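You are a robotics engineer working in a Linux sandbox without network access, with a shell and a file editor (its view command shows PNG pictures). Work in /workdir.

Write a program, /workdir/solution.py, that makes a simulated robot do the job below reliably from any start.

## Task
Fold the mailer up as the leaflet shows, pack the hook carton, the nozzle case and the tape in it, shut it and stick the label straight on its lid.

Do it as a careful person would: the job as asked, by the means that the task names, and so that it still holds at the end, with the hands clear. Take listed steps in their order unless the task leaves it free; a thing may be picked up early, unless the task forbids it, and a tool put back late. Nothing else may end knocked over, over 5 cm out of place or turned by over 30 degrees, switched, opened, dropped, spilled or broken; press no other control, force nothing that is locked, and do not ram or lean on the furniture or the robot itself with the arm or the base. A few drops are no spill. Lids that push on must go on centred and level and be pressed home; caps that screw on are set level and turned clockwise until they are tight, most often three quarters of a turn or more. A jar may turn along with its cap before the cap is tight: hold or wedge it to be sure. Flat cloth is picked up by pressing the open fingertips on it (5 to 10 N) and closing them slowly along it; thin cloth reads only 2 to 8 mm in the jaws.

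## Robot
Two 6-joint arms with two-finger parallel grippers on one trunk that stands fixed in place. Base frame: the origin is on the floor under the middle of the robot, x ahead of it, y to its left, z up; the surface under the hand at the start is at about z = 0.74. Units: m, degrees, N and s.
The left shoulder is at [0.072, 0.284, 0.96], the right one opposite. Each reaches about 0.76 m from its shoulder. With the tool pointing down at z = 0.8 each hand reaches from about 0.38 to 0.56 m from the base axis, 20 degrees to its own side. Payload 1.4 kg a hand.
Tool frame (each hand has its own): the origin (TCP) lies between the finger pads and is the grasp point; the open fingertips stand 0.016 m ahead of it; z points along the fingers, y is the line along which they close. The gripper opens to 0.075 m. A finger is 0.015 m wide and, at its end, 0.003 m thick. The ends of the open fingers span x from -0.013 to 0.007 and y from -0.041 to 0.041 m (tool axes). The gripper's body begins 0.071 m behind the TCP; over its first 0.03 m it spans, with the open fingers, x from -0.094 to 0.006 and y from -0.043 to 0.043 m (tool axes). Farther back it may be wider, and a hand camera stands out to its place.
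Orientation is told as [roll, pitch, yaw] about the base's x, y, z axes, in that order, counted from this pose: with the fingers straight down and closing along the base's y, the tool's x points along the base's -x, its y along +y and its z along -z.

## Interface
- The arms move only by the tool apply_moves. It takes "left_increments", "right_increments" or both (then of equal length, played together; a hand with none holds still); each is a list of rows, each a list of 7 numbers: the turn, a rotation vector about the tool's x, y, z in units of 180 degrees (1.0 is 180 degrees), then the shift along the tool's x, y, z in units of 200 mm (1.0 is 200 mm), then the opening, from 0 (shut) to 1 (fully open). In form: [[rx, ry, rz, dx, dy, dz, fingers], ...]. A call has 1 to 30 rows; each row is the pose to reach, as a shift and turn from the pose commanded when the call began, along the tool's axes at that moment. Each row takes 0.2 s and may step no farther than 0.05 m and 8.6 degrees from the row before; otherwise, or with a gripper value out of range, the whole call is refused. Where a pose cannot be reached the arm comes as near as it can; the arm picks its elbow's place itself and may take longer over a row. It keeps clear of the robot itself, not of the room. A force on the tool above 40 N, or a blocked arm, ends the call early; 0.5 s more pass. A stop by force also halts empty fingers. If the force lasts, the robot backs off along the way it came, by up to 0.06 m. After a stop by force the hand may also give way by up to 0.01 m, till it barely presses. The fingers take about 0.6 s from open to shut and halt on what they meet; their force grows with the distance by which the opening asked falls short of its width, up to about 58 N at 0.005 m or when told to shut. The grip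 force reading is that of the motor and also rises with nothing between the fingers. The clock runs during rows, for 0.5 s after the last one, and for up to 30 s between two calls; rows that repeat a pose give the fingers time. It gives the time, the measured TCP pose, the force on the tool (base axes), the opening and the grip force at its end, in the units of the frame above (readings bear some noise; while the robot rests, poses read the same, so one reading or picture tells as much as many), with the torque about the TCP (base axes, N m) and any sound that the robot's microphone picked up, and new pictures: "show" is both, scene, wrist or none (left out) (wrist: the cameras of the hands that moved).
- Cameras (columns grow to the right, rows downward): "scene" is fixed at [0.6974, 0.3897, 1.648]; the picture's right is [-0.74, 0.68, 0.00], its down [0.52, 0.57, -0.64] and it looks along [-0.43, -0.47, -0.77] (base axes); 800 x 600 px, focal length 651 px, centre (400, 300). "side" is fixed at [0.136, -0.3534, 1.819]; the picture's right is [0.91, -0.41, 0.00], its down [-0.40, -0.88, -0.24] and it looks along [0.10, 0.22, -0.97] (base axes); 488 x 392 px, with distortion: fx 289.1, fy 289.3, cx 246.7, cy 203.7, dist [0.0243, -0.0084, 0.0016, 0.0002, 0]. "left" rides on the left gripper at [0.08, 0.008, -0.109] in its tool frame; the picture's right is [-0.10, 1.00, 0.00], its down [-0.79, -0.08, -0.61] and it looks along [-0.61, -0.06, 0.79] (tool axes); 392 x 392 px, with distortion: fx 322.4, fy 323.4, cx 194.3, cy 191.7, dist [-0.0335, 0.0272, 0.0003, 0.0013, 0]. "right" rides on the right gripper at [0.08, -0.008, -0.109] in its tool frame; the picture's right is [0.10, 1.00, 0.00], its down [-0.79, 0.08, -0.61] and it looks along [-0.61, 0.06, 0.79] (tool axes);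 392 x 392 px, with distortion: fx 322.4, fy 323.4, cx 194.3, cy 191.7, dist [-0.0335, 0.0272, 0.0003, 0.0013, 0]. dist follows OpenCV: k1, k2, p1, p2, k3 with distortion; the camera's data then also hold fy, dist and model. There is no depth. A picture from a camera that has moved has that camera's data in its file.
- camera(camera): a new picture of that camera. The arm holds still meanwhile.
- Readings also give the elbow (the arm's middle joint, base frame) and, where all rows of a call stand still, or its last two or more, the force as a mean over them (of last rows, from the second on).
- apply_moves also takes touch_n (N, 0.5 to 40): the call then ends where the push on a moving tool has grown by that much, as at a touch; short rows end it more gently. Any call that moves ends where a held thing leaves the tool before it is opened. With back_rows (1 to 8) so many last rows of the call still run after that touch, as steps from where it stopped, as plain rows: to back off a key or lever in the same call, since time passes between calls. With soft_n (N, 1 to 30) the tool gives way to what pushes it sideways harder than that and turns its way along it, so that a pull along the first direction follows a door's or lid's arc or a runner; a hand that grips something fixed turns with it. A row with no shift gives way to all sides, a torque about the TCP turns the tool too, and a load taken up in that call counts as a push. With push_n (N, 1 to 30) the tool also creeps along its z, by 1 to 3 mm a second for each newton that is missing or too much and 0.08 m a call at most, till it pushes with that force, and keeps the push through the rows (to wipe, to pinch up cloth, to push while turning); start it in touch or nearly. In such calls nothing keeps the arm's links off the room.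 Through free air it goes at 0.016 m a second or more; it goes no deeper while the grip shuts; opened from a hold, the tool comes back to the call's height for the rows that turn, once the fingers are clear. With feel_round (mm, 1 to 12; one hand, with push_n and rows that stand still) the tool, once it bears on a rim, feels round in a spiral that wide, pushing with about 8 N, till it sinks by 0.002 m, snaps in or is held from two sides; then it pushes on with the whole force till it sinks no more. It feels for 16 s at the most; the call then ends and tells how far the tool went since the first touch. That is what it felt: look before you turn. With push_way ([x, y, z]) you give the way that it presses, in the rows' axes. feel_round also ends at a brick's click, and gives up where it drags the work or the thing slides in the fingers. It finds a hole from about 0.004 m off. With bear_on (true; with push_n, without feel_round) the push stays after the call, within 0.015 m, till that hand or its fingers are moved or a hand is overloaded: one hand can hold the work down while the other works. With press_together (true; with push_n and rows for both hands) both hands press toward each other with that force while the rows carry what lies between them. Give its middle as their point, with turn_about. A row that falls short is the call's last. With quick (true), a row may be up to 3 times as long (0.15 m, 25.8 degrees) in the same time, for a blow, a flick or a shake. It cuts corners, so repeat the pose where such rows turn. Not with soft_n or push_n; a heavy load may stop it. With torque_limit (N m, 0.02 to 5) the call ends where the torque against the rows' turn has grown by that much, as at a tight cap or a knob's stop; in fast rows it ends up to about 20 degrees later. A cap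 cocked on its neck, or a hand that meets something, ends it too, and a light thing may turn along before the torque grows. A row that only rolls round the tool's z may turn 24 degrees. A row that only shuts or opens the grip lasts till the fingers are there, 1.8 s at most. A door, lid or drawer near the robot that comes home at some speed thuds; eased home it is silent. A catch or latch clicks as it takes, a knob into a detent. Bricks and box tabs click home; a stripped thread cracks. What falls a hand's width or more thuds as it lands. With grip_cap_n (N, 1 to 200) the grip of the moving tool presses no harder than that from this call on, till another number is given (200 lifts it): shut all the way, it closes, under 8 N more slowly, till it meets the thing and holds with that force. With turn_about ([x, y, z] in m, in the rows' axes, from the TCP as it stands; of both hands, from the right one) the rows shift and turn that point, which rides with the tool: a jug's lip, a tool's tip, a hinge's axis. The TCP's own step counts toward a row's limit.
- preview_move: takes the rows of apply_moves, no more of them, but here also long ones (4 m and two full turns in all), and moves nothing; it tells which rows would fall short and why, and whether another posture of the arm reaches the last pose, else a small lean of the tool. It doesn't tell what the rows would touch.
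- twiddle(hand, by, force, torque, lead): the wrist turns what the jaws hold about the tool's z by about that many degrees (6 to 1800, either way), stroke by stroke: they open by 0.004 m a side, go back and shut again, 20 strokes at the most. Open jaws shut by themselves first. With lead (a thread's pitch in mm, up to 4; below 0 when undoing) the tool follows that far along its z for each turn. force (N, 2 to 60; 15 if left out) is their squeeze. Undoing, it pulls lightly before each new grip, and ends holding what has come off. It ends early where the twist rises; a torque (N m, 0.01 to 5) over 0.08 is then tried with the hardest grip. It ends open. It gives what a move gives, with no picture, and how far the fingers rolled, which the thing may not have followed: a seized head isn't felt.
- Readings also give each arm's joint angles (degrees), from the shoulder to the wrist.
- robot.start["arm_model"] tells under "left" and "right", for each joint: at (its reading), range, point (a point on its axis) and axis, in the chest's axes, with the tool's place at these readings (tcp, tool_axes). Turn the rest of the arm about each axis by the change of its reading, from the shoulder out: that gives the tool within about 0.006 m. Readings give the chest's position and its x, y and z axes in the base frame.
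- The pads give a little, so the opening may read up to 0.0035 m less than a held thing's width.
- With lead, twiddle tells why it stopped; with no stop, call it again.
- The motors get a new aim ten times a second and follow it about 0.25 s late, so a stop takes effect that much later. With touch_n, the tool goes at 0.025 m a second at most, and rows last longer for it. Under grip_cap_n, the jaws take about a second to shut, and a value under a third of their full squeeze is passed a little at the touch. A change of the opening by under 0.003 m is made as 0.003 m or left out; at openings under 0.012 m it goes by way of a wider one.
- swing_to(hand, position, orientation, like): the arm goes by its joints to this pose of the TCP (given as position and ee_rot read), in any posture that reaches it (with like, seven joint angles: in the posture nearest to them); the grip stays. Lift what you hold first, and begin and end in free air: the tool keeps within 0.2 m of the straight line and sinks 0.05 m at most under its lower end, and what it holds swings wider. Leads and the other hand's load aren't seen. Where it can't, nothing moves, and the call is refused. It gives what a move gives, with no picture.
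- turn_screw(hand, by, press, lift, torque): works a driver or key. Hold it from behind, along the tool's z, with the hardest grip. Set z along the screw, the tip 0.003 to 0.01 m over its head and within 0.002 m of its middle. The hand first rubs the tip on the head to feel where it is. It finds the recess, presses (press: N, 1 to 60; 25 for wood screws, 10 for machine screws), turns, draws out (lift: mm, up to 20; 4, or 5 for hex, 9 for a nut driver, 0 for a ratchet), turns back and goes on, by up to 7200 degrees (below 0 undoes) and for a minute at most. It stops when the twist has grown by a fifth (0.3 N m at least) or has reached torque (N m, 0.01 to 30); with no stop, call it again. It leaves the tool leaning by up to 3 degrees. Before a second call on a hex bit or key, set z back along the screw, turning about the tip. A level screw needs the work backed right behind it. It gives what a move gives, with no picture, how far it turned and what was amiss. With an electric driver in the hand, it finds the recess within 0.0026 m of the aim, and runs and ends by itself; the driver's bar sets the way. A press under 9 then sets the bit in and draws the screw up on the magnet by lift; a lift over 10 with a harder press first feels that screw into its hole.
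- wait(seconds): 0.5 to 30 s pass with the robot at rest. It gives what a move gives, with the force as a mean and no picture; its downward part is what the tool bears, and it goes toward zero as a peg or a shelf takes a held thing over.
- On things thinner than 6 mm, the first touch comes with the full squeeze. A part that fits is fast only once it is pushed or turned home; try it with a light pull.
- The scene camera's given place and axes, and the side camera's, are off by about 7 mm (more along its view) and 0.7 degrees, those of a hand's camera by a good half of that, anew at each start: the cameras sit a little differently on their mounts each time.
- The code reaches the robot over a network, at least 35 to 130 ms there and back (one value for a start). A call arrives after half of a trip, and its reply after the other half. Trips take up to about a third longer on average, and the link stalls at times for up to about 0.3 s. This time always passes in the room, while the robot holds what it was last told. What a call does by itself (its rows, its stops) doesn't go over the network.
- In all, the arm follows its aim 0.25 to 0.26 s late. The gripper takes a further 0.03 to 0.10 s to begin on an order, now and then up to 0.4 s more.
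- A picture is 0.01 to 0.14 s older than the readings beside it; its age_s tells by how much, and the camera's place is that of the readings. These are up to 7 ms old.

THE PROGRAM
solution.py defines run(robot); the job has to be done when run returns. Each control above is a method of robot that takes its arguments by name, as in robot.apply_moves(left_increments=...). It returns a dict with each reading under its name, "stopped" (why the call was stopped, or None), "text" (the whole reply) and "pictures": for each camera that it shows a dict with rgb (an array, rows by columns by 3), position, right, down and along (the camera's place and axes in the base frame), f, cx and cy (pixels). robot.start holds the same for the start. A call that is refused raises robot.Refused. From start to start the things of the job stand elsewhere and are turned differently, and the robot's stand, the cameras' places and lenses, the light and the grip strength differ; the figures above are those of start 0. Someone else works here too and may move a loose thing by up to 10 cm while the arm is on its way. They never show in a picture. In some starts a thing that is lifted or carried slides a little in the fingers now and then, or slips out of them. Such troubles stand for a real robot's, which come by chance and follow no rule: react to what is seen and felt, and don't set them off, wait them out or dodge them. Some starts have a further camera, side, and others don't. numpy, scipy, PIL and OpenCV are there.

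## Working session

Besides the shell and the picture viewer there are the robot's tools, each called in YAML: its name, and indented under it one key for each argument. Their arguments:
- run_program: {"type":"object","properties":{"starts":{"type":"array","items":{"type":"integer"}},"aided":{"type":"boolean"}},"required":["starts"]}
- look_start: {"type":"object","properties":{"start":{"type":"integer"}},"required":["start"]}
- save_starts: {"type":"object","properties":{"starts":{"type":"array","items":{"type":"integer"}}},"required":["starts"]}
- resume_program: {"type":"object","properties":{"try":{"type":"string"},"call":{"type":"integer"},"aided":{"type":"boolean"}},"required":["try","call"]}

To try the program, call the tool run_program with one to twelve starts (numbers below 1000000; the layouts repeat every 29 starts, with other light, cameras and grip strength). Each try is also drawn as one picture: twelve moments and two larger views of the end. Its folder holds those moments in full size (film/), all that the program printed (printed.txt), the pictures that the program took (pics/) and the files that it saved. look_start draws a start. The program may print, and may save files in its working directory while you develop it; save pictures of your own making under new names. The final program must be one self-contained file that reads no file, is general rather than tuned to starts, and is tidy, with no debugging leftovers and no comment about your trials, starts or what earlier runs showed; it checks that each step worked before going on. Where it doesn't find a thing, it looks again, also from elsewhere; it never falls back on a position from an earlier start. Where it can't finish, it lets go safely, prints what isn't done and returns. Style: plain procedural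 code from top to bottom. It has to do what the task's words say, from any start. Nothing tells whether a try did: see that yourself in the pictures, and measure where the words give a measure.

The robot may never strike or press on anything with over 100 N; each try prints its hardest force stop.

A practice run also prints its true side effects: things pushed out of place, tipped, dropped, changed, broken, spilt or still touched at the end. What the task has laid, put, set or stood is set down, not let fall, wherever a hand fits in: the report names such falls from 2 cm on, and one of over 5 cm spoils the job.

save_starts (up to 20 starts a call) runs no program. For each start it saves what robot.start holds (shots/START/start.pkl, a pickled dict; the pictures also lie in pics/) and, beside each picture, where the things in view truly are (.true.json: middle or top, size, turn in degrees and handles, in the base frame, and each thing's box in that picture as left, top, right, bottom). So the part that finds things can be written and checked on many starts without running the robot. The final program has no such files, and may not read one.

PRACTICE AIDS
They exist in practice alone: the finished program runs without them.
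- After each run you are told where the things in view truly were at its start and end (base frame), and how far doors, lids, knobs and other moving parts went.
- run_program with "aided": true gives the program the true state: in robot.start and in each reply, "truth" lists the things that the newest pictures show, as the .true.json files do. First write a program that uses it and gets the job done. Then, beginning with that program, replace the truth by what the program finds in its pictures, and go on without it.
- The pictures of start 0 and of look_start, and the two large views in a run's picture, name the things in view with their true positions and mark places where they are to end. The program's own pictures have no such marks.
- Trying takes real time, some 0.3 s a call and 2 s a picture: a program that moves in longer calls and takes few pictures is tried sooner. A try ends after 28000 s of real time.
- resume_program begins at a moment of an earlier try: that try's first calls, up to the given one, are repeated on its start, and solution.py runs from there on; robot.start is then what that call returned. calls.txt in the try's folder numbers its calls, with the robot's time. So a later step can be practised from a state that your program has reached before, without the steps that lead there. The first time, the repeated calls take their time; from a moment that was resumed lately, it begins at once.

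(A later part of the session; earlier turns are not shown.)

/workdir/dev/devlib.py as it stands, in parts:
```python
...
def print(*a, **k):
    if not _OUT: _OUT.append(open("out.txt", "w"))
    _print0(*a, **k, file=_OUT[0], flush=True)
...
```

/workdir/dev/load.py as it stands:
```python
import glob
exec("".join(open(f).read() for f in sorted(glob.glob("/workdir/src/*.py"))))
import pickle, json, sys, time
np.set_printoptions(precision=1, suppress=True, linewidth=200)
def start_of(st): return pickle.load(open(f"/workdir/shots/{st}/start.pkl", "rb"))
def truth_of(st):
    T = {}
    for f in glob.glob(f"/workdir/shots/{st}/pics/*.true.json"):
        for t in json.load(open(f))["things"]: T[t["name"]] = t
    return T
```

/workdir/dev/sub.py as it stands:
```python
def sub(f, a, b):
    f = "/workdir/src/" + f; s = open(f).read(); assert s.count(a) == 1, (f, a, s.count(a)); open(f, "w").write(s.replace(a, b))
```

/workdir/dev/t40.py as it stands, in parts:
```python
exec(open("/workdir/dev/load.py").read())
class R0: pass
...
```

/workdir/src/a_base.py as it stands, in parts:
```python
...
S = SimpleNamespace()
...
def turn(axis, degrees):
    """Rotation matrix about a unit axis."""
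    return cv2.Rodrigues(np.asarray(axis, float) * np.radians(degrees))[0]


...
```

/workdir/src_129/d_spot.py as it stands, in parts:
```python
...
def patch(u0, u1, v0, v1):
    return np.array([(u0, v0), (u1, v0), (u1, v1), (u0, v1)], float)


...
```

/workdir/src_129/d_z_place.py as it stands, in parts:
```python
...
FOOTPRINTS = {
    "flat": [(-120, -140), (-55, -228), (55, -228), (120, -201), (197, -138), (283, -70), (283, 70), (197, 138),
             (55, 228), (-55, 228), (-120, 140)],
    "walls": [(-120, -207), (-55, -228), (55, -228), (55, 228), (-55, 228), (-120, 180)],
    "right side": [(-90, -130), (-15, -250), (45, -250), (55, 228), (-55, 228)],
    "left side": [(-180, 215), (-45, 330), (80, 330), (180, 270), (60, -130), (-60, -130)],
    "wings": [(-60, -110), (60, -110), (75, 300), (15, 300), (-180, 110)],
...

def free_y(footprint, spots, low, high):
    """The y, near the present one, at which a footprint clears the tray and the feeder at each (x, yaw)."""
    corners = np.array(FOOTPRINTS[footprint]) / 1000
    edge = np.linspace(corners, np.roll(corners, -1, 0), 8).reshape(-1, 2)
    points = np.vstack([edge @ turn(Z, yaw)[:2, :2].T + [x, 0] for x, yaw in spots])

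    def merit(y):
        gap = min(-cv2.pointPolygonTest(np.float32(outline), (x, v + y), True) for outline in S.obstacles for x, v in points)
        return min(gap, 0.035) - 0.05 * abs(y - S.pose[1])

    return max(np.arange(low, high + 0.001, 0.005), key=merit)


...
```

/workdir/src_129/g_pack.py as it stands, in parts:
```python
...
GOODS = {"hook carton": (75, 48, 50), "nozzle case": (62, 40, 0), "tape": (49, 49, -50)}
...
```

View /workdir/runs/129_start118/film.png

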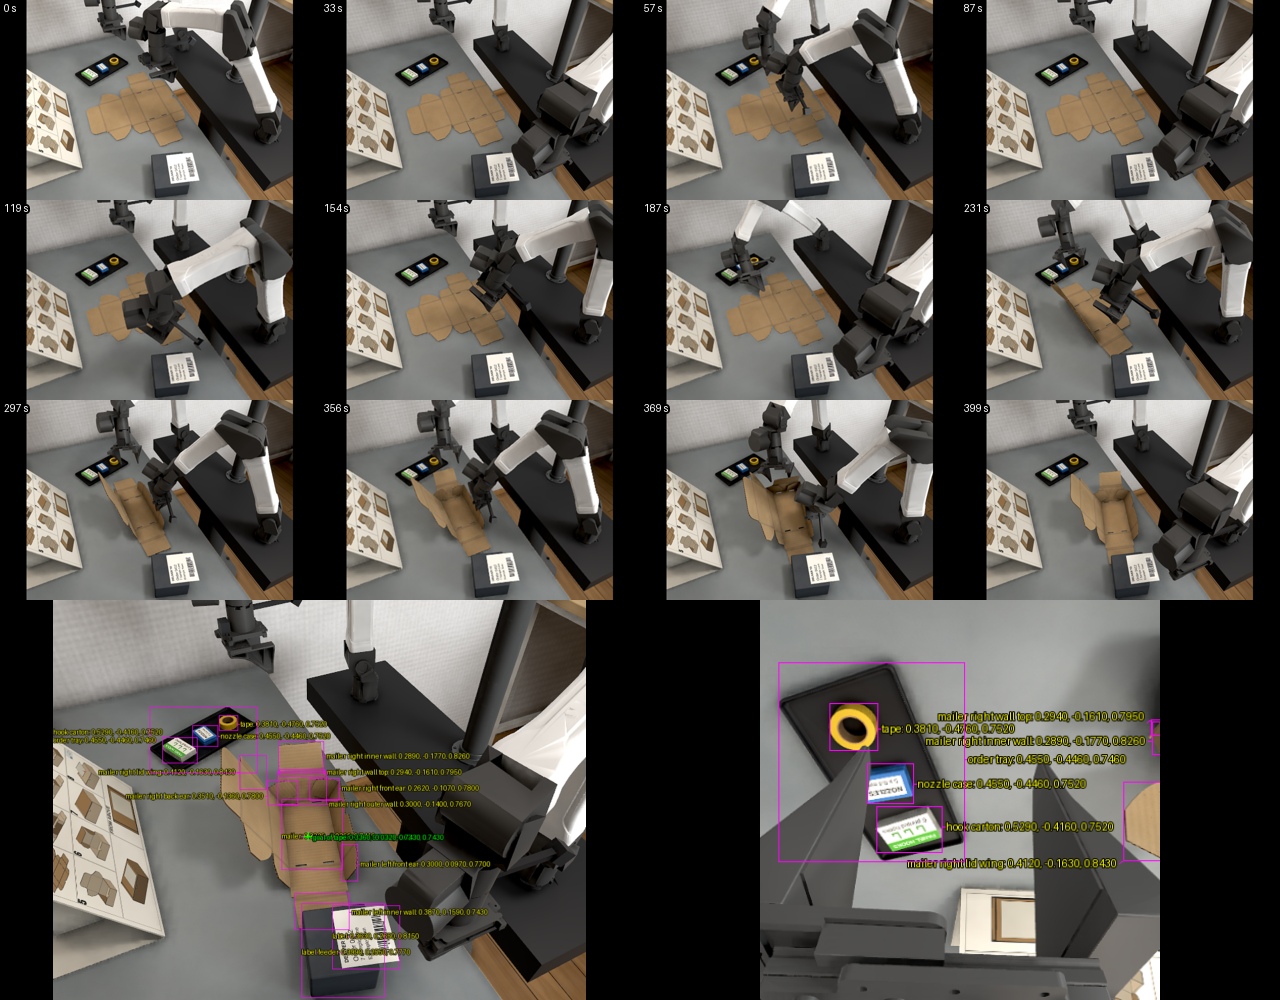

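```bash
cd /workdir && cat > dev/pics.py <<'E'
import sys, cv2, numpy as np, glob
run = glob.glob(f"/workdir/runs/{sys.argv[1]}*")[0]; ims = []; H = int(sys.argv[3]) if len(sys.argv) > 3 else 400; cols = int(sys.argv[4]) if len(sys.argv) > 4 else 4
for k in sys.argv[2].split(","):
    f = glob.glob(f"{run}/pics/{int(k):03d}_*.png")[0]; im = cv2.imread(f)
    if "scene" in f: im = im[50:550, 150:650]
    elif "side" in f: im = im[30:310, 100:380]
    else: im = im[::-1, ::-1]
    im = np.ascontiguousarray(cv2.resize(im, (H, H), interpolation=cv2.INTER_CUBIC)); cv2.putText(im, f.split("/")[-1], (3, 14), 0, 0.5, (0, 0, 255), 1); ims.append(im)
while len(ims) % cols and len(ims) > cols: ims.append(ims[0] * 0)
cv2.imwrite("/workdir/v/a.png", np.vstack([np.hstack(ims[i:i + cols]) for i in range(0, len(ims), cols)]))
E
python3 dev/pics.py 129_start118 306,307,308,309,316,317,318,319,326,327,328,329 440
```

```text
(no output)
```

View /workdir/v/a.png

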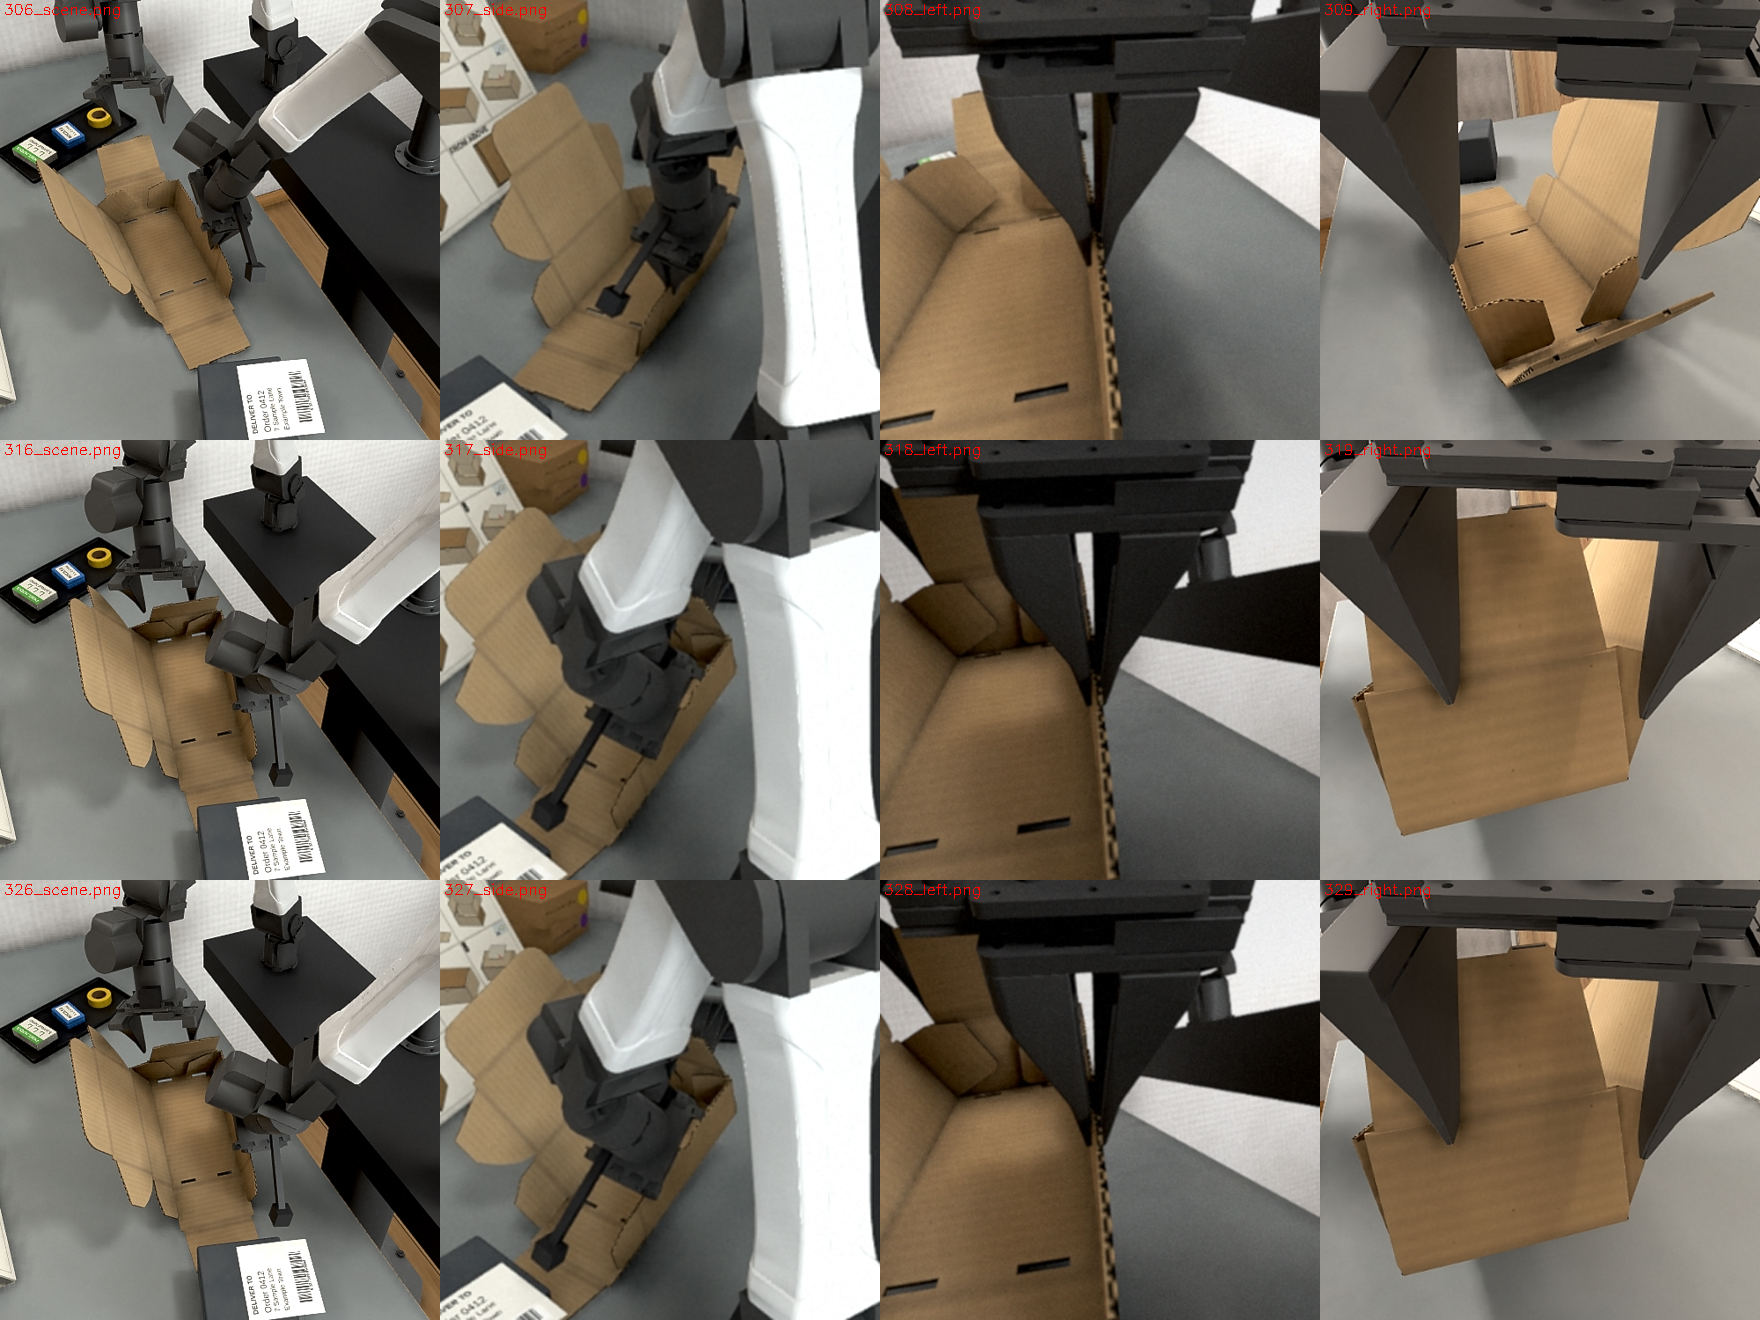

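```bash
cd /workdir && cat runs/129_start118/pics/308_left.json | head -50; ls runs/129_start118/pics | grep png | tail -48 | tr '\n' ' '; sed -n 215,282p runs/129_start118/calls.txt | tr '\n' ';'
```

```text
{"position": [0.3214, 0.1012, 0.8627], "right": [0.9787, -0.0935, 0.1828], "down": [-0.2053, -0.4327, 0.8779], "along": [-0.003, -0.8966, -0.4427], "f": 322.4, "cx": 194.3, "cy": 191.7, "fy": 323.4, "dist": [-0.0335, 0.0272, 0.0003, 0.0013, 0], "model": "radial", "age_s": 0.039}189_scene.png 190_side.png 191_left.png 192_right.png 205_scene.png 206_side.png 207_left.png 208_right.png 210_scene.png 211_side.png 212_left.png 213_right.png 220_scene.png 221_side.png 222_left.png 223_right.png 244_scene.png 245_side.png 246_left.png 247_right.png 264_scene.png 265_side.png 266_left.png 267_right.png 277_scene.png 278_side.png 279_left.png 280_right.png 290_scene.png 291_side.png 292_left.png 293_right.png 306_scene.png 307_side.png 308_left.png 309_right.png 316_scene.png 317_side.png 318_left.png 319_right.png 321_scene.png 322_side.png 323_left.png 324_right.png 326_scene.png 327_side.png 328_left.png 329_right.png 215 275.8 s camera;216 275.9 s camera;217 275.9 s camera;218 276.0 s camera;219 279.0 s apply_moves;220 280.1 s apply_moves;221 281.7 s apply_moves;222 282.4 s apply_moves;223 283.8 s apply_moves;224 285.0 s apply_moves;225 288.0 s apply_moves;226 289.3 s apply_moves;227 290.1 s apply_moves;228 290.9 s apply_moves;229 291.8 s apply_moves;230 292.6 s apply_moves;231 293.9 s apply_moves;232 294.7 s apply_moves;233 296.9 s apply_moves;234 296.9 s camera;235 297.0 s camera;236 297.1 s camera;237 297.1 s camera;238 301.8 s apply_moves;239 305.1 s apply_moves;240 305.9 s apply_moves;241 306.7 s apply_moves;242 310.2 s wait;243 312.6 s apply_moves;244 313.9 s apply_moves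;245 316.8 s apply_moves;246 316.9 s camera;247 316.9 s camera;248 317.0 s camera;249 317.1 s camera;250 320.6 s apply_moves;251 324.8 s apply_moves;252 325.6 s apply_moves;253 326.3 s apply_moves;254 329.9 s wait;255 332.3 s apply_moves;256 333.4 s apply_moves;257 335.6 s apply_moves;258 335.7 s camera;259 335.8 s camera;260 335.9 s camera;261 335.9 s camera;262 340.0 s apply_moves;263 341.0 s apply_moves;264 342.1 s apply_moves;265 342.9 s apply_moves;266 343.7 s apply_moves;267 344.4 s apply_moves;268 346.2 s apply_moves;269 347.8 s apply_moves;270 350.6 s apply_moves;271 353.3 s apply_moves;272 356.4 s apply_moves;273 356.5 s camera;274 356.6 s camera;275 356.6 s camera;276 356.7 s camera;277 360.7 s apply_moves;278 361.7 s apply_moves;279 362.4 s apply_moves;280 365.1 s apply_moves;281 366.3 s apply_moves;282 369.2 s apply_moves;
```

```bash
cd /workdir && python3 - <<'E'
import json,glob,numpy as np
from scipy.spatial.transform import Rotation
np.set_printoptions(precision=1,suppress=True)
for f in sorted(glob.glob('runs/129_start118/pics/*_left.json')+glob.glob('runs/129_start118/pics/*_right.json'))[-24:]:
    j=json.load(open(f)); print(f[-14:], np.array(j['position'])*1000, np.round(j['along'],2).tolist(), np.round(j['right'],2).tolist())
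E
```

```text
/191_left.json [352.2 198.4 967.3] [0.08, -0.86, -0.5] [0.99, 0.12, -0.06]
192_right.json [ 279.8 -294.6  790.6] [0.87, 0.48, -0.09] [-0.29, 0.65, 0.7]
/207_left.json [ 209.   388.3 1077.8] [0.61, -0.07, -0.79] [0.12, 0.99, 0.01]
208_right.json [ 403.9 -376.3  963.8] [0.15, 0.85, -0.5] [-0.97, 0.23, 0.09]
/212_left.json [298.9 181.4 962.1] [0.45, -0.75, -0.49] [0.84, 0.54, -0.06]
213_right.json [ 403.8 -376.3  963.9] [0.15, 0.85, -0.5] [-0.97, 0.23, 0.09]
/222_left.json [293.9  68.7 834.4] [0.24, -0.82, -0.52] [0.95, 0.09, 0.3]
223_right.json [ 408.6 -365.6  964.6] [0.11, 0.86, -0.5] [-0.98, 0.19, 0.09]
/246_left.json [320.7 189.2 966.2] [0.3, -0.82, -0.49] [0.93, 0.37, -0.06]
247_right.json [ 349.6 -236.4  924.7] [-0.04, 0.15, -0.99] [0.94, 0.33, 0.02]
/266_left.json [321.9 101.  863.5] [-0.01, -0.89, -0.45] [0.98, -0.1, 0.18]
267_right.json [ 321.9 -364.2  966.6] [0.28, 0.82, -0.51] [-0.92, 0.37, 0.1]
/279_left.json [322.  100.9 863.6] [-0.01, -0.89, -0.45] [0.98, -0.1, 0.18]
280_right.json [ 319.  -364.6  967.4] [0.28, 0.82, -0.5] [-0.92, 0.38, 0.09]
/292_left.json [321.2 101.2 862.8] [-0.0, -0.9, -0.44] [0.98, -0.09, 0.18]
293_right.json [ 317.8 -365.3  966.4] [0.28, 0.82, -0.5] [-0.92, 0.38, 0.09]
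/308_left.json [321.4 101.2 862.7] [-0.0, -0.9, -0.44] [0.98, -0.09, 0.18]
309_right.json [ 319.9 -366.   965.1] [0.28, 0.82, -0.5] [-0.93, 0.37, 0.09]
/318_left.json [333.3 193.2 852.9] [-0.17, -0.97, -0.16] [0.97, -0.19, 0.18]
319_right.json [ 321.1 -228.   968.8] [0.28, 0.81, -0.52] [-0.92, 0.37, 0.08]
/323_left.json [333.3 193.1 852.8] [-0.17, -0.97, -0.16] [0.97, -0.19, 0.18]
324_right.json [ 321.  -228.   968.8] [0.28, 0.81, -0.52] [-0.92, 0.37, 0.08]
/328_left.json [333.3 193.2 852.8] [-0.17, -0.97, -0.16] [0.97, -0.19, 0.17]
329_right.json [ 320.9 -228.   968.7] [0.28, 0.81, -0.52] [-0.92, 0.37, 0.08]
```

```bash
cd /workdir && cat > dev/t41.py <<'E'
exec(open("/workdir/dev/load.py").read())
for st in range(29):
    T = truth_of(st); goods = np.array([T[n]["centre"][:2] for n in GOODS]); lab = np.r_[T["label"]["centre"][:2], T["label"]["yaw"] + 90]
    row = max((a - b for a in goods for b in goods), key=np.linalg.norm)
    S.obstacles = [patch(*bounds) @ turn(Z, yaw)[:2, :2].T / 1000 + centre for bounds, yaw, centre in (
        ((-130, 130, -65, 65), np.degrees(np.arctan2(row[1], row[0])), goods.mean(0)), ((-46, 96, -60, 60), lab[2], lab[:2]))]
    S.edge = min(T["mailer"]["centre"][0] - 0.12, 0.352); S.home = max(0.39, S.edge + 0.072)
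    S.pose = np.array(T["mailer"]["centre"]); out = []
    for f, spots, lo, hi in (("flat", [(0.33, 4)], -0.13, 0.1), ("walls", [(0.35, -15), (0.43, 14), (0.35, 18)], -0.11, 0.09), ("right side", [(S.home, 0)], -0.09, 0.12), ("left side", [(S.home, 0)], -0.15, 0.06),
                             ("box", [(0.39, 0)], -0.01, 0.04), ("box", [(0.45, 0)], -0.09, 0.01), ("box", [(0.405, 0)], 0.005, 0.05), ("wings", [(0.405, 0)], -0.15, 0.03)):
        S.pose[1] = free_y(f, spots, lo, hi); out.append(round(S.pose[1] * 1000))
    print(st, out, "label", lab * [1000, 1000, 1])
E
python3 dev/t41.py > /tmp/old.txt; python3 - <<'E'
import sys; sys.path.insert(0,'dev')
from sub import sub
sub('d_z_place.py','''def free_y(footprint, spots, low, high):
    """The y, near the present one, at which a footprint clears the tray and the feeder at each (x, yaw)."""
    corners = np.array(FOOTPRINTS[footprint]) / 1000
    edge = np.linspace(corners, np.roll(corners, -1, 0), 8).reshape(-1, 2)
    points = np.vstack([edge @ turn(Z, yaw)[:2, :2].T + [x, 0] for x, yaw in spots])

    def merit(y):
        gap = min(-cv2.pointPolygonTest(np.float32(outline), (x, v + y), True) for outline in S.obstacles for x, v in points)
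        return min(gap, 0.035) - 0.05 * abs(y - S.pose[1])
''','''def gap_between(*outlines):
    """Distance between two outlines; below 0, how deep one reaches into the other."""
    return min(-cv2.pointPolygonTest(np.float32(other), point.tolist(), True) for corners, other in (outlines, outlines[::-1])
               for point in np.linspace(corners, np.roll(corners, -1, 0), 8).reshape(-1, 2))


def free_y(footprint, spots, low, high):
    """The y, near the present one, at which a footprint clears the tray and the feeder at each (x, yaw)."""
    def merit(y):
        gap = min(gap_between(FOOTPRINTS[footprint] @ turn(Z, yaw)[:2, :2].T / 1000 + [x, y], obstacle)
                  for x, yaw in spots for obstacle in S.obstacles)
        return min(gap, 0.035) - 0.05 * abs(y - S.pose[1])
''')
E
time python3 dev/t41.py > /tmp/new.txt; cat /tmp/new.txt; diff /tmp/old.txt /tmp/new.txt | grep '^<'
```

```text
0 [-70, -65, -50, -150, -10, -10, 5, -125] label [340. 284.  -8.]
1 [-125, -45, -45, -145, -10, -10, 5, -120] label [423. 315. -27.]
2 [-105, -95, -90, -150, -10, -40, 5, -150] label [363. 265. -17.]
3 [0, 5, 15, -95, -10, -10, 5, -65] label [387. 372. -30.]
4 [25, 30, 35, -55, -10, -10, 5, 0] label [286. 362.  11.]
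5 [50, 60, 70, -40, -10, -10, 5, -10] label [369. 402.  -9.]
6 [35, 20, 20, -85, -10, -10, 5, -65] label [386. 368. -26.]
7 [-70, -70, -55, -70, -10, -10, 5, -40] label [419. 359.   4.]
8 [-60, -40, -30, -135, -10, -10, 5, -95] label [407. 303.  14.]
9 [-50, -30, -5, -55, -10, -10, 5, -25] label [523. 370.  -2.]
10 [-130, -100, -90, -150, -10, -30, 5, -145] label [461. 259. -11.]
11 [55, 90, 90, -5, -5, -5, 5, 5] label [305. 425.  -2.]
12 [-45, -45, -45, -130, -10, -10, 5, -65] label [334. 300.  25.]
13 [-120, -100, -85, -150, -10, -35, 5, -150] label [415. 241.   1.]
14 [50, 90, 90, 0, 0, 0, 5, 5] label [444. 428.   3.]
15 [-65, -60, -50, -150, -10, -20, 5, -140] label [442. 261.  -3.]
16 [15, 40, 45, -70, -10, -10, 5, -45] label [538. 352.   7.]
17 [100, 90, 120, 25, 25, 10, 10, 10] label [444. 465. -21.]
18 [35, 35, 50, -20, -10, -10, 5, 5] label [450. 412.   6.]
19 [45, 45, 45, -50, -10, -10, 5, -20] label [382. 388.  -8.]
20 [-55, -50, -40, -135, -10, -10, 5, -105] label [330. 310. -11.]
21 [-50, -35, -30, -135, -10, -10, 5, -105] label [331. 307. -32.]
22 [75, 75, 75, 40, 40, 10, 10, 10] label [414. 471.  -5.]
23 [70, 70, 70, -20, -10, -10, 5, 5] label [335. 407.  19.]
24 [-55, -45, -30, -70, -10, -10, 5, -45] label [428. 386. -24.]
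25 [10, 20, 20, -60, -10, -10, 5, -30] label [370. 380.  -7.]
26 [40, 50, 60, -50, -10, -10, 5, -30] label [461. 378.  15.]
27 [20, 55, 55, -50, -10, -10, 5, -20] label [332. 389.  -7.]
28 [35, 45, 55, -55, -10, -10, 5, -20] label [349. 374.   2.]
< 2 [-105, -95, -90, 60, -10, -35, 5, -150] label [363. 265. -17.]
< 13 [-120, -100, -85, 25, -10, -35, 5, -150] label [415. 241.   1.]
real	0m3.872s
user	0m3.999s
sys	0m0.063s
```

```bash
cd /workdir && ls runs/129_start123/pics | grep scene.png | tail -16 | tr '\n' ' '; tail -75 runs/129_start123/calls.txt | tr '\n' ';' | sed 's/apply_moves/m/g'
```

```text
233_scene.png 253_scene.png 266_scene.png 279_scene.png 292_scene.png 308_scene.png 318_scene.png 330_scene.png 342_scene.png 354_scene.png 370_scene.png 376_scene.png 386_scene.png 394_scene.png 404_scene.png 426_scene.png 346 452.9 s camera;347 452.9 s camera;348 456.9 s m;349 457.9 s m;350 459.1 s m;351 460.5 s m;352 461.8 s m;353 463.0 s m;354 463.1 s camera;355 463.1 s camera;356 463.2 s camera;357 463.3 s camera;358 465.4 s m;359 467.6 s m;360 469.0 s m;361 469.8 s m;362 469.9 s camera;363 469.9 s camera;364 470.0 s camera;365 470.1 s camera;366 472.6 s m;367 474.1 s m;368 475.1 s m;369 476.5 s m;370 477.5 s m;371 478.8 s m;372 478.9 s camera;373 479.0 s camera;374 479.1 s camera;375 479.1 s camera;376 483.8 s m;377 487.6 s m;378 489.8 s m;379 491.0 s m;380 491.9 s m;381 493.3 s m;382 494.7 s m;383 496.1 s m;384 497.6 s m;385 498.8 s m;386 500.0 s m;387 501.6 s m;388 503.1 s m;389 504.3 s m;390 505.7 s m;391 507.1 s m;392 510.0 s m;393 510.1 s camera;394 510.2 s camera;395 510.3 s camera;396 510.3 s camera;397 514.8 s m;398 518.8 s m;399 520.9 s m;400 522.1 s m;401 523.1 s m;402 525.0 s m;403 526.3 s m;404 527.2 s m;405 528.6 s m;406 529.6 s m;407 531.0 s m;408 532.3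 s m;409 533.7 s m;410 534.6 s m;411 535.6 s m;412 537.0 s m;413 538.2 s m;414 539.1 s m;415 541.9 s m;416 543.1 s m;417 544.5 s m;418 545.6 s m;419 546.8 s m;420 549.0 s m;
```

View /workdir/runs/129_start123/film.png

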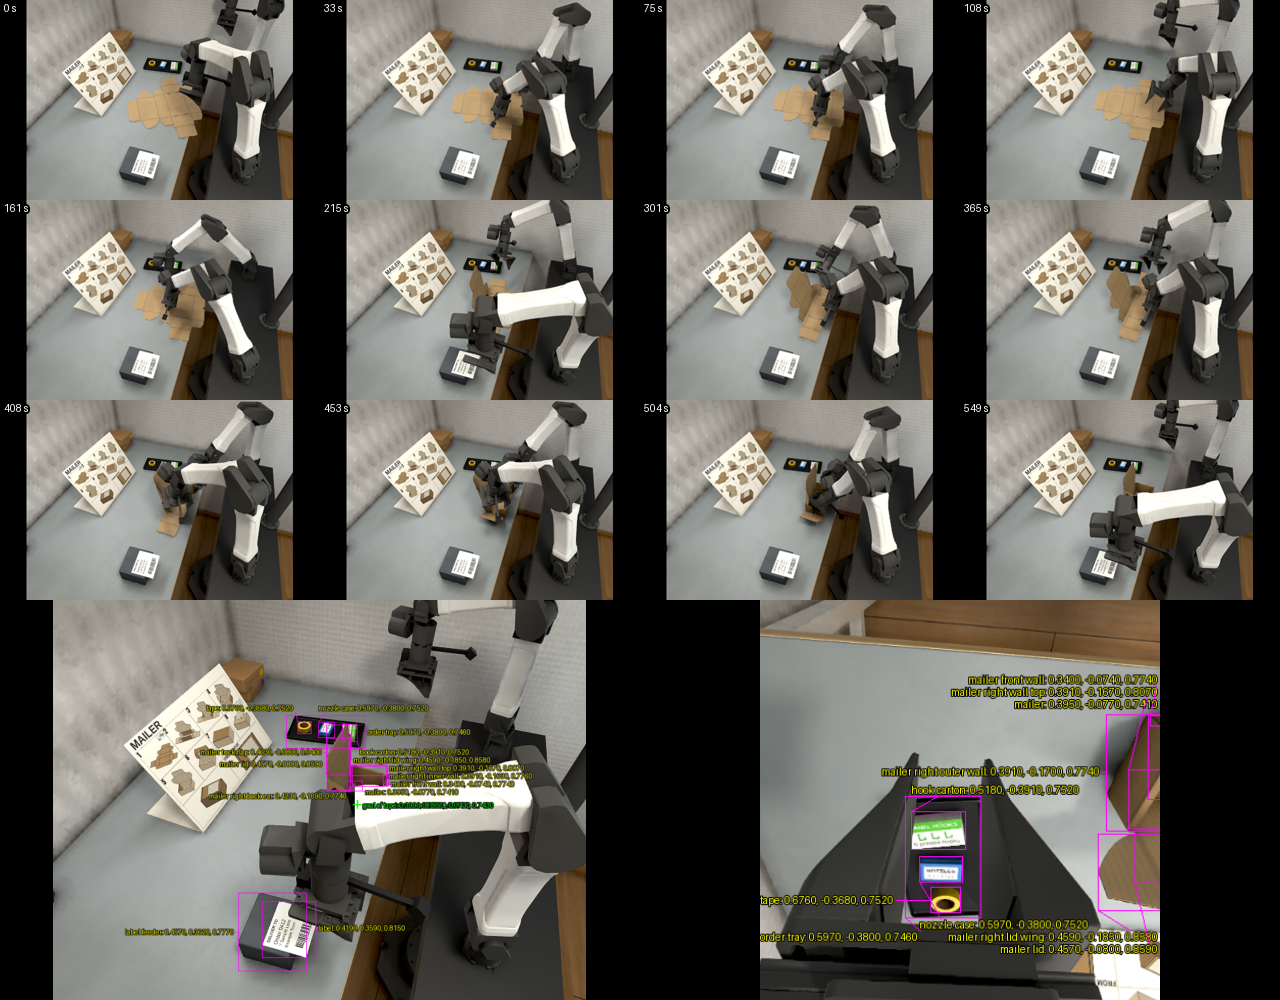

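```bash
cd /workdir && python3 dev/pics.py 129_start123 320,332,344,356,372,378,388,396,406,428,429,427 440
```

```text
(no output)
```

View /workdir/v/a.png

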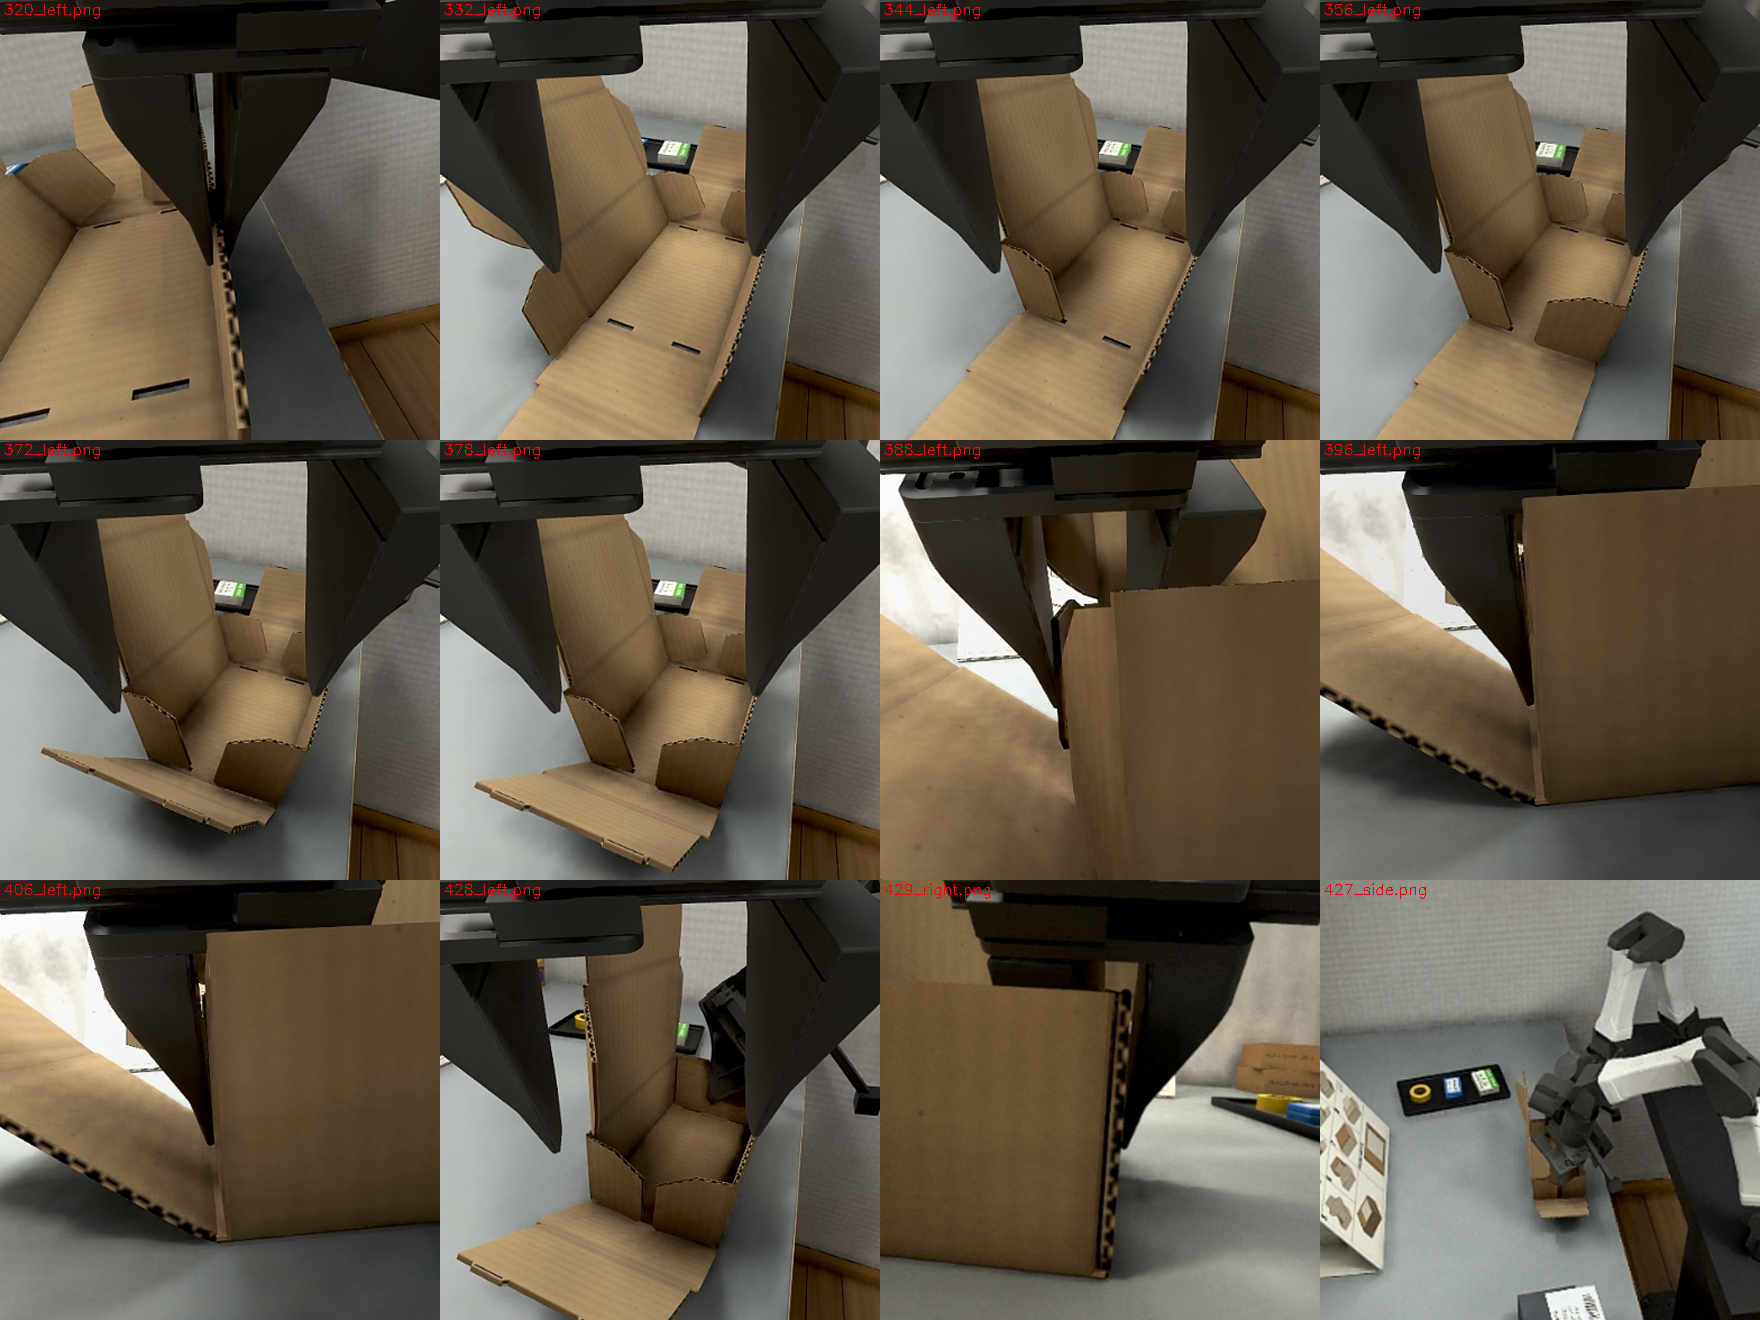

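```bash
cd /workdir && cat > dev/t42.py <<'E'
import pickle, glob, sys, os
for run in sorted(glob.glob("/workdir/runs/12[0-8]_*") + glob.glob("/workdir/runs/11[5-9]_*")):
    if not os.path.exists(run + "/log.pkl"): continue
    L = pickle.load(open(run + "/log.pkl", "rb")); out = []; last = None; T = {}
    groups = []
    for e in L:
        if "fit" not in e: continue
        if last != (e["tag"], id(e["fit"])): groups.append((e["tag"], {}, e["fit"])); last = (e["tag"], id(e["fit"]))
        groups[-1][1].update({t["name"]: t.get("now") for t in e["truth"] or []})
    for tag, T, fit in groups:
        if tag.split(":")[0] in ("prepare_side", "lock_sides"):
            g = lambda n: "?" if T.get("mailer " + n) is None else "%.0f" % T["mailer " + n]
            out.append("%s/%s/%s" % (g("back wall"), g("left lid wing"), g("right lid wing")))
    if out: print(run.split("/")[-1], " ".join(out))
E
python3 dev/t42.py
```

```text
119_start1 72/?/-16 63/?/? 63/?/? ?/?/? 63/?/? 61/?/? 61/?/? ?/?/? ?/?/? 87/0/? 87/0/-16
119_start10 72/?/-16 60/?/? 59/?/? 59/?/? ?/?/? 62/?/? 64/?/? 64/?/? ?/?/? 64/?/? 90/7/? 90/7/-16 ?/6/-16
119_start12 72/?/-14 64/?/? 64/?/? 64/?/? 64/0/? 59/?/? 60/?/? 60/?/? ?/?/? 60/?/? 88/0/? 87/0/-14 ?/0/-14
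119_start17 71/?/-15 62/?/? 62/?/? 62/?/? 63/?/? 62/?/? 62/?/? ?/?/? ?/?/? 87/0/-15 87/0/-15 ?/0/-15
119_start4 72/?/-20 62/?/? 62/?/? 62/?/? 63/?/? 62/?/? 62/?/? ?/?/? 62/?/? 90/0/-20 90/0/-20 ?/0/-20
119_start8 72/?/-16 63/?/? 63/?/? 63/?/? 64/?/? 62/?/? 62/?/? ?/?/? ?/?/? 89/0/-16 88/0/-16 ?/0/-16
120_start30 72/?/-16 63/?/? 63/?/? ?/?/? 64/?/? 62/?/? 62/?/? ?/?/? ?/?/? 86/0/? 86/0/-16 89/?/-16
120_start33 72/?/-16 62/?/? 62/?/? 62/?/? 64/?/? 62/?/? 62/?/? ?/?/? 62/?/? 89/-0/-16 88/-0/-16 89/?/-16
120_start37 72/?/-17 64/?/? 64/?/? 64/?/? 64/?/? 62/?/? 62/?/? ?/?/? ?/?/? 88/0/-17 87/0/-16
120_start39 72/?/-15 62/?/? 62/?/? 62/?/? 63/?/? 62/?/? 62/?/? ?/?/? ?/?/? 90/0/-15 89/0/-15
120_start41 73/?/-15 64/?/? 64/?/? 64/?/? 64/?/? 62/?/? 62/?/? ?/?/? 62/?/? 90/0/? 90/0/-15 90/?/-15
120_start50 70/?/-12 63/?/? 63/?/? ?/?/? 63/?/? 62/?/? 62/?/? ?/?/? ?/?/? 89/0/-11 89/0/-11
121_start39 ?/?/? 87/0/? 87/0/-15
124_start29 72/?/-16 63/?/? 63/?/? ?/?/? 64/0/? 63/?/? 63/?/? ?/?/? 63/?/? 85/0/-16 86/0/-16 89/?/-16
124_start31 72/?/-16 64/?/? 64/?/? 64/?/? 64/?/? 62/?/? 62/?/? ?/?/? 62/?/? 89/0/? 89/0/-16 89/?/-16
124_start32 72/?/-16 63/?/? 63/?/? 63/?/? 64/?/? 62/?/? 62/?/? ?/?/? ?/?/? 89/0/? 88/0/-15 89/?/-15
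124_start34 72/?/-20 63/?/? 63/?/? 63/?/? 64/0/? 61/?/? 61/?/? ?/?/? ?/?/? 88/-0/-20 88/-0/-20 89/?/-20
124_start35 72/?/-16 62/?/? 62/?/? 62/?/? 63/?/? 62/?/? 62/?/? 62/?/? 62/?/? ?/?/? ?/?/? 87/0/? 87/0/-15 89/?/-15
124_start36 72/?/-16 64/?/? 64/?/? 64/?/? 64/?/? 61/?/? 61/?/? ?/?/? ?/?/? 90/-0/? 89/-0/-16 89/?/-16
124_start40 72/?/-15 63/?/? 63/?/? 63/?/? 64/?/? 62/?/? 62/?/? ?/?/? 62/?/? 86/0/?
124_start43 72/?/-15 63/?/? 63/?/? 63/?/? 63/?/? 62/?/? 62/?/? ?/?/? 62/?/? 86/0/?
128_start44 72/?/-18 63/?/? 63/?/? 63/?/? 64/?/? 62/?/? 62/?/? ?/?/? ?/?/? 87/0/? 88/0/-18 89/?/-18
128_start45 70/?/-17 62/?/? 62/?/? 62/?/? 63/?/? 62/?/? 62/?/? ?/?/? ?/?/? 87/0/? 87/0/-17 89/?/-17
128_start46 70/?/-14 61/?/? 61/?/? 61/?/? 61/?/? 62/?/? 62/?/? ?/?/? ?/?/? 85/0/? 86/0/-14 89/?/-14
128_start47 72/?/-16 63/?/? 63/?/? 63/?/? 64/?/? 63/?/? 63/?/? ?/?/? ?/?/? 87/0/? 87/0/-16 ?/?/-16
128_start48 72/?/-15 63/?/? 63/?/? 63/?/? 64/?/? 62/?/? 62/?/? ?/?/? ?/?/? 90/0/-15 88/0/-15 89/?/-15
128_start49 73/?/-15 64/?/? 64/?/? 64/?/? 64/0/? 62/?/? 62/?/? ?/?/? ?/?/? 89/0/-15 89/0/-15 89/?/-15
128_start51 71/?/-15 62/?/? 62/?/? 62/?/? 63/?/? 62/?/? 62/?/? ?/?/? ?/?/? 88/0/? 88/0/-15 89/?/-15
128_start52 72/?/-15 62/?/? 62/?/? 62/?/? 63/?/? 62/?/? 62/?/? ?/?/? ?/?/? 88/0/-15 88/0/-15 89/?/-15
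128_start53 72/?/-16 63/?/? 63/?/? 63/?/? 64/?/? 62/?/? 62/?/? ?/?/? ?/?/? 87/0/? 88/0/-16 89/?/-16
128_start69 71/?/-16 62/?/? 62/?/? 62/?/? 63/0/? 62/?/? 62/?/? 62/?/? 62/?/? 92/0/-16 91/0/-16 91/0/-16
128_start72 72/?/-16 64/?/? 64/?/? 64/?/? 64/?/? 62/?/? 62/?/? ?/?/? ?/?/? 88/0/? 87/0/-16 89/?/-16
```

```bash
cd /workdir && python3 - <<'E'
import cv2,numpy as np,glob
d='runs/129_start123/pics/'
rows=[]
for base in (318,330,342,354):
    sc=cv2.imread(d+f'{base}_scene.png')[130:350,330:550]; sd=cv2.imread(d+f'{base+1}_side.png')[110:260,170:320]
    l=cv2.imread(d+f'{base+2}_left.png')[::-1,::-1]; r=cv2.imread(d+f'{base+3}_right.png')[::-1,::-1]
    rows.append(np.hstack([cv2.resize(np.ascontiguousarray(i),(440,440),interpolation=cv2.INTER_CUBIC) for i in (sc,sd,l,r)]))
cv2.imwrite('v/a.png',np.vstack(rows[1:]))
E
```

```text
(no output)
```

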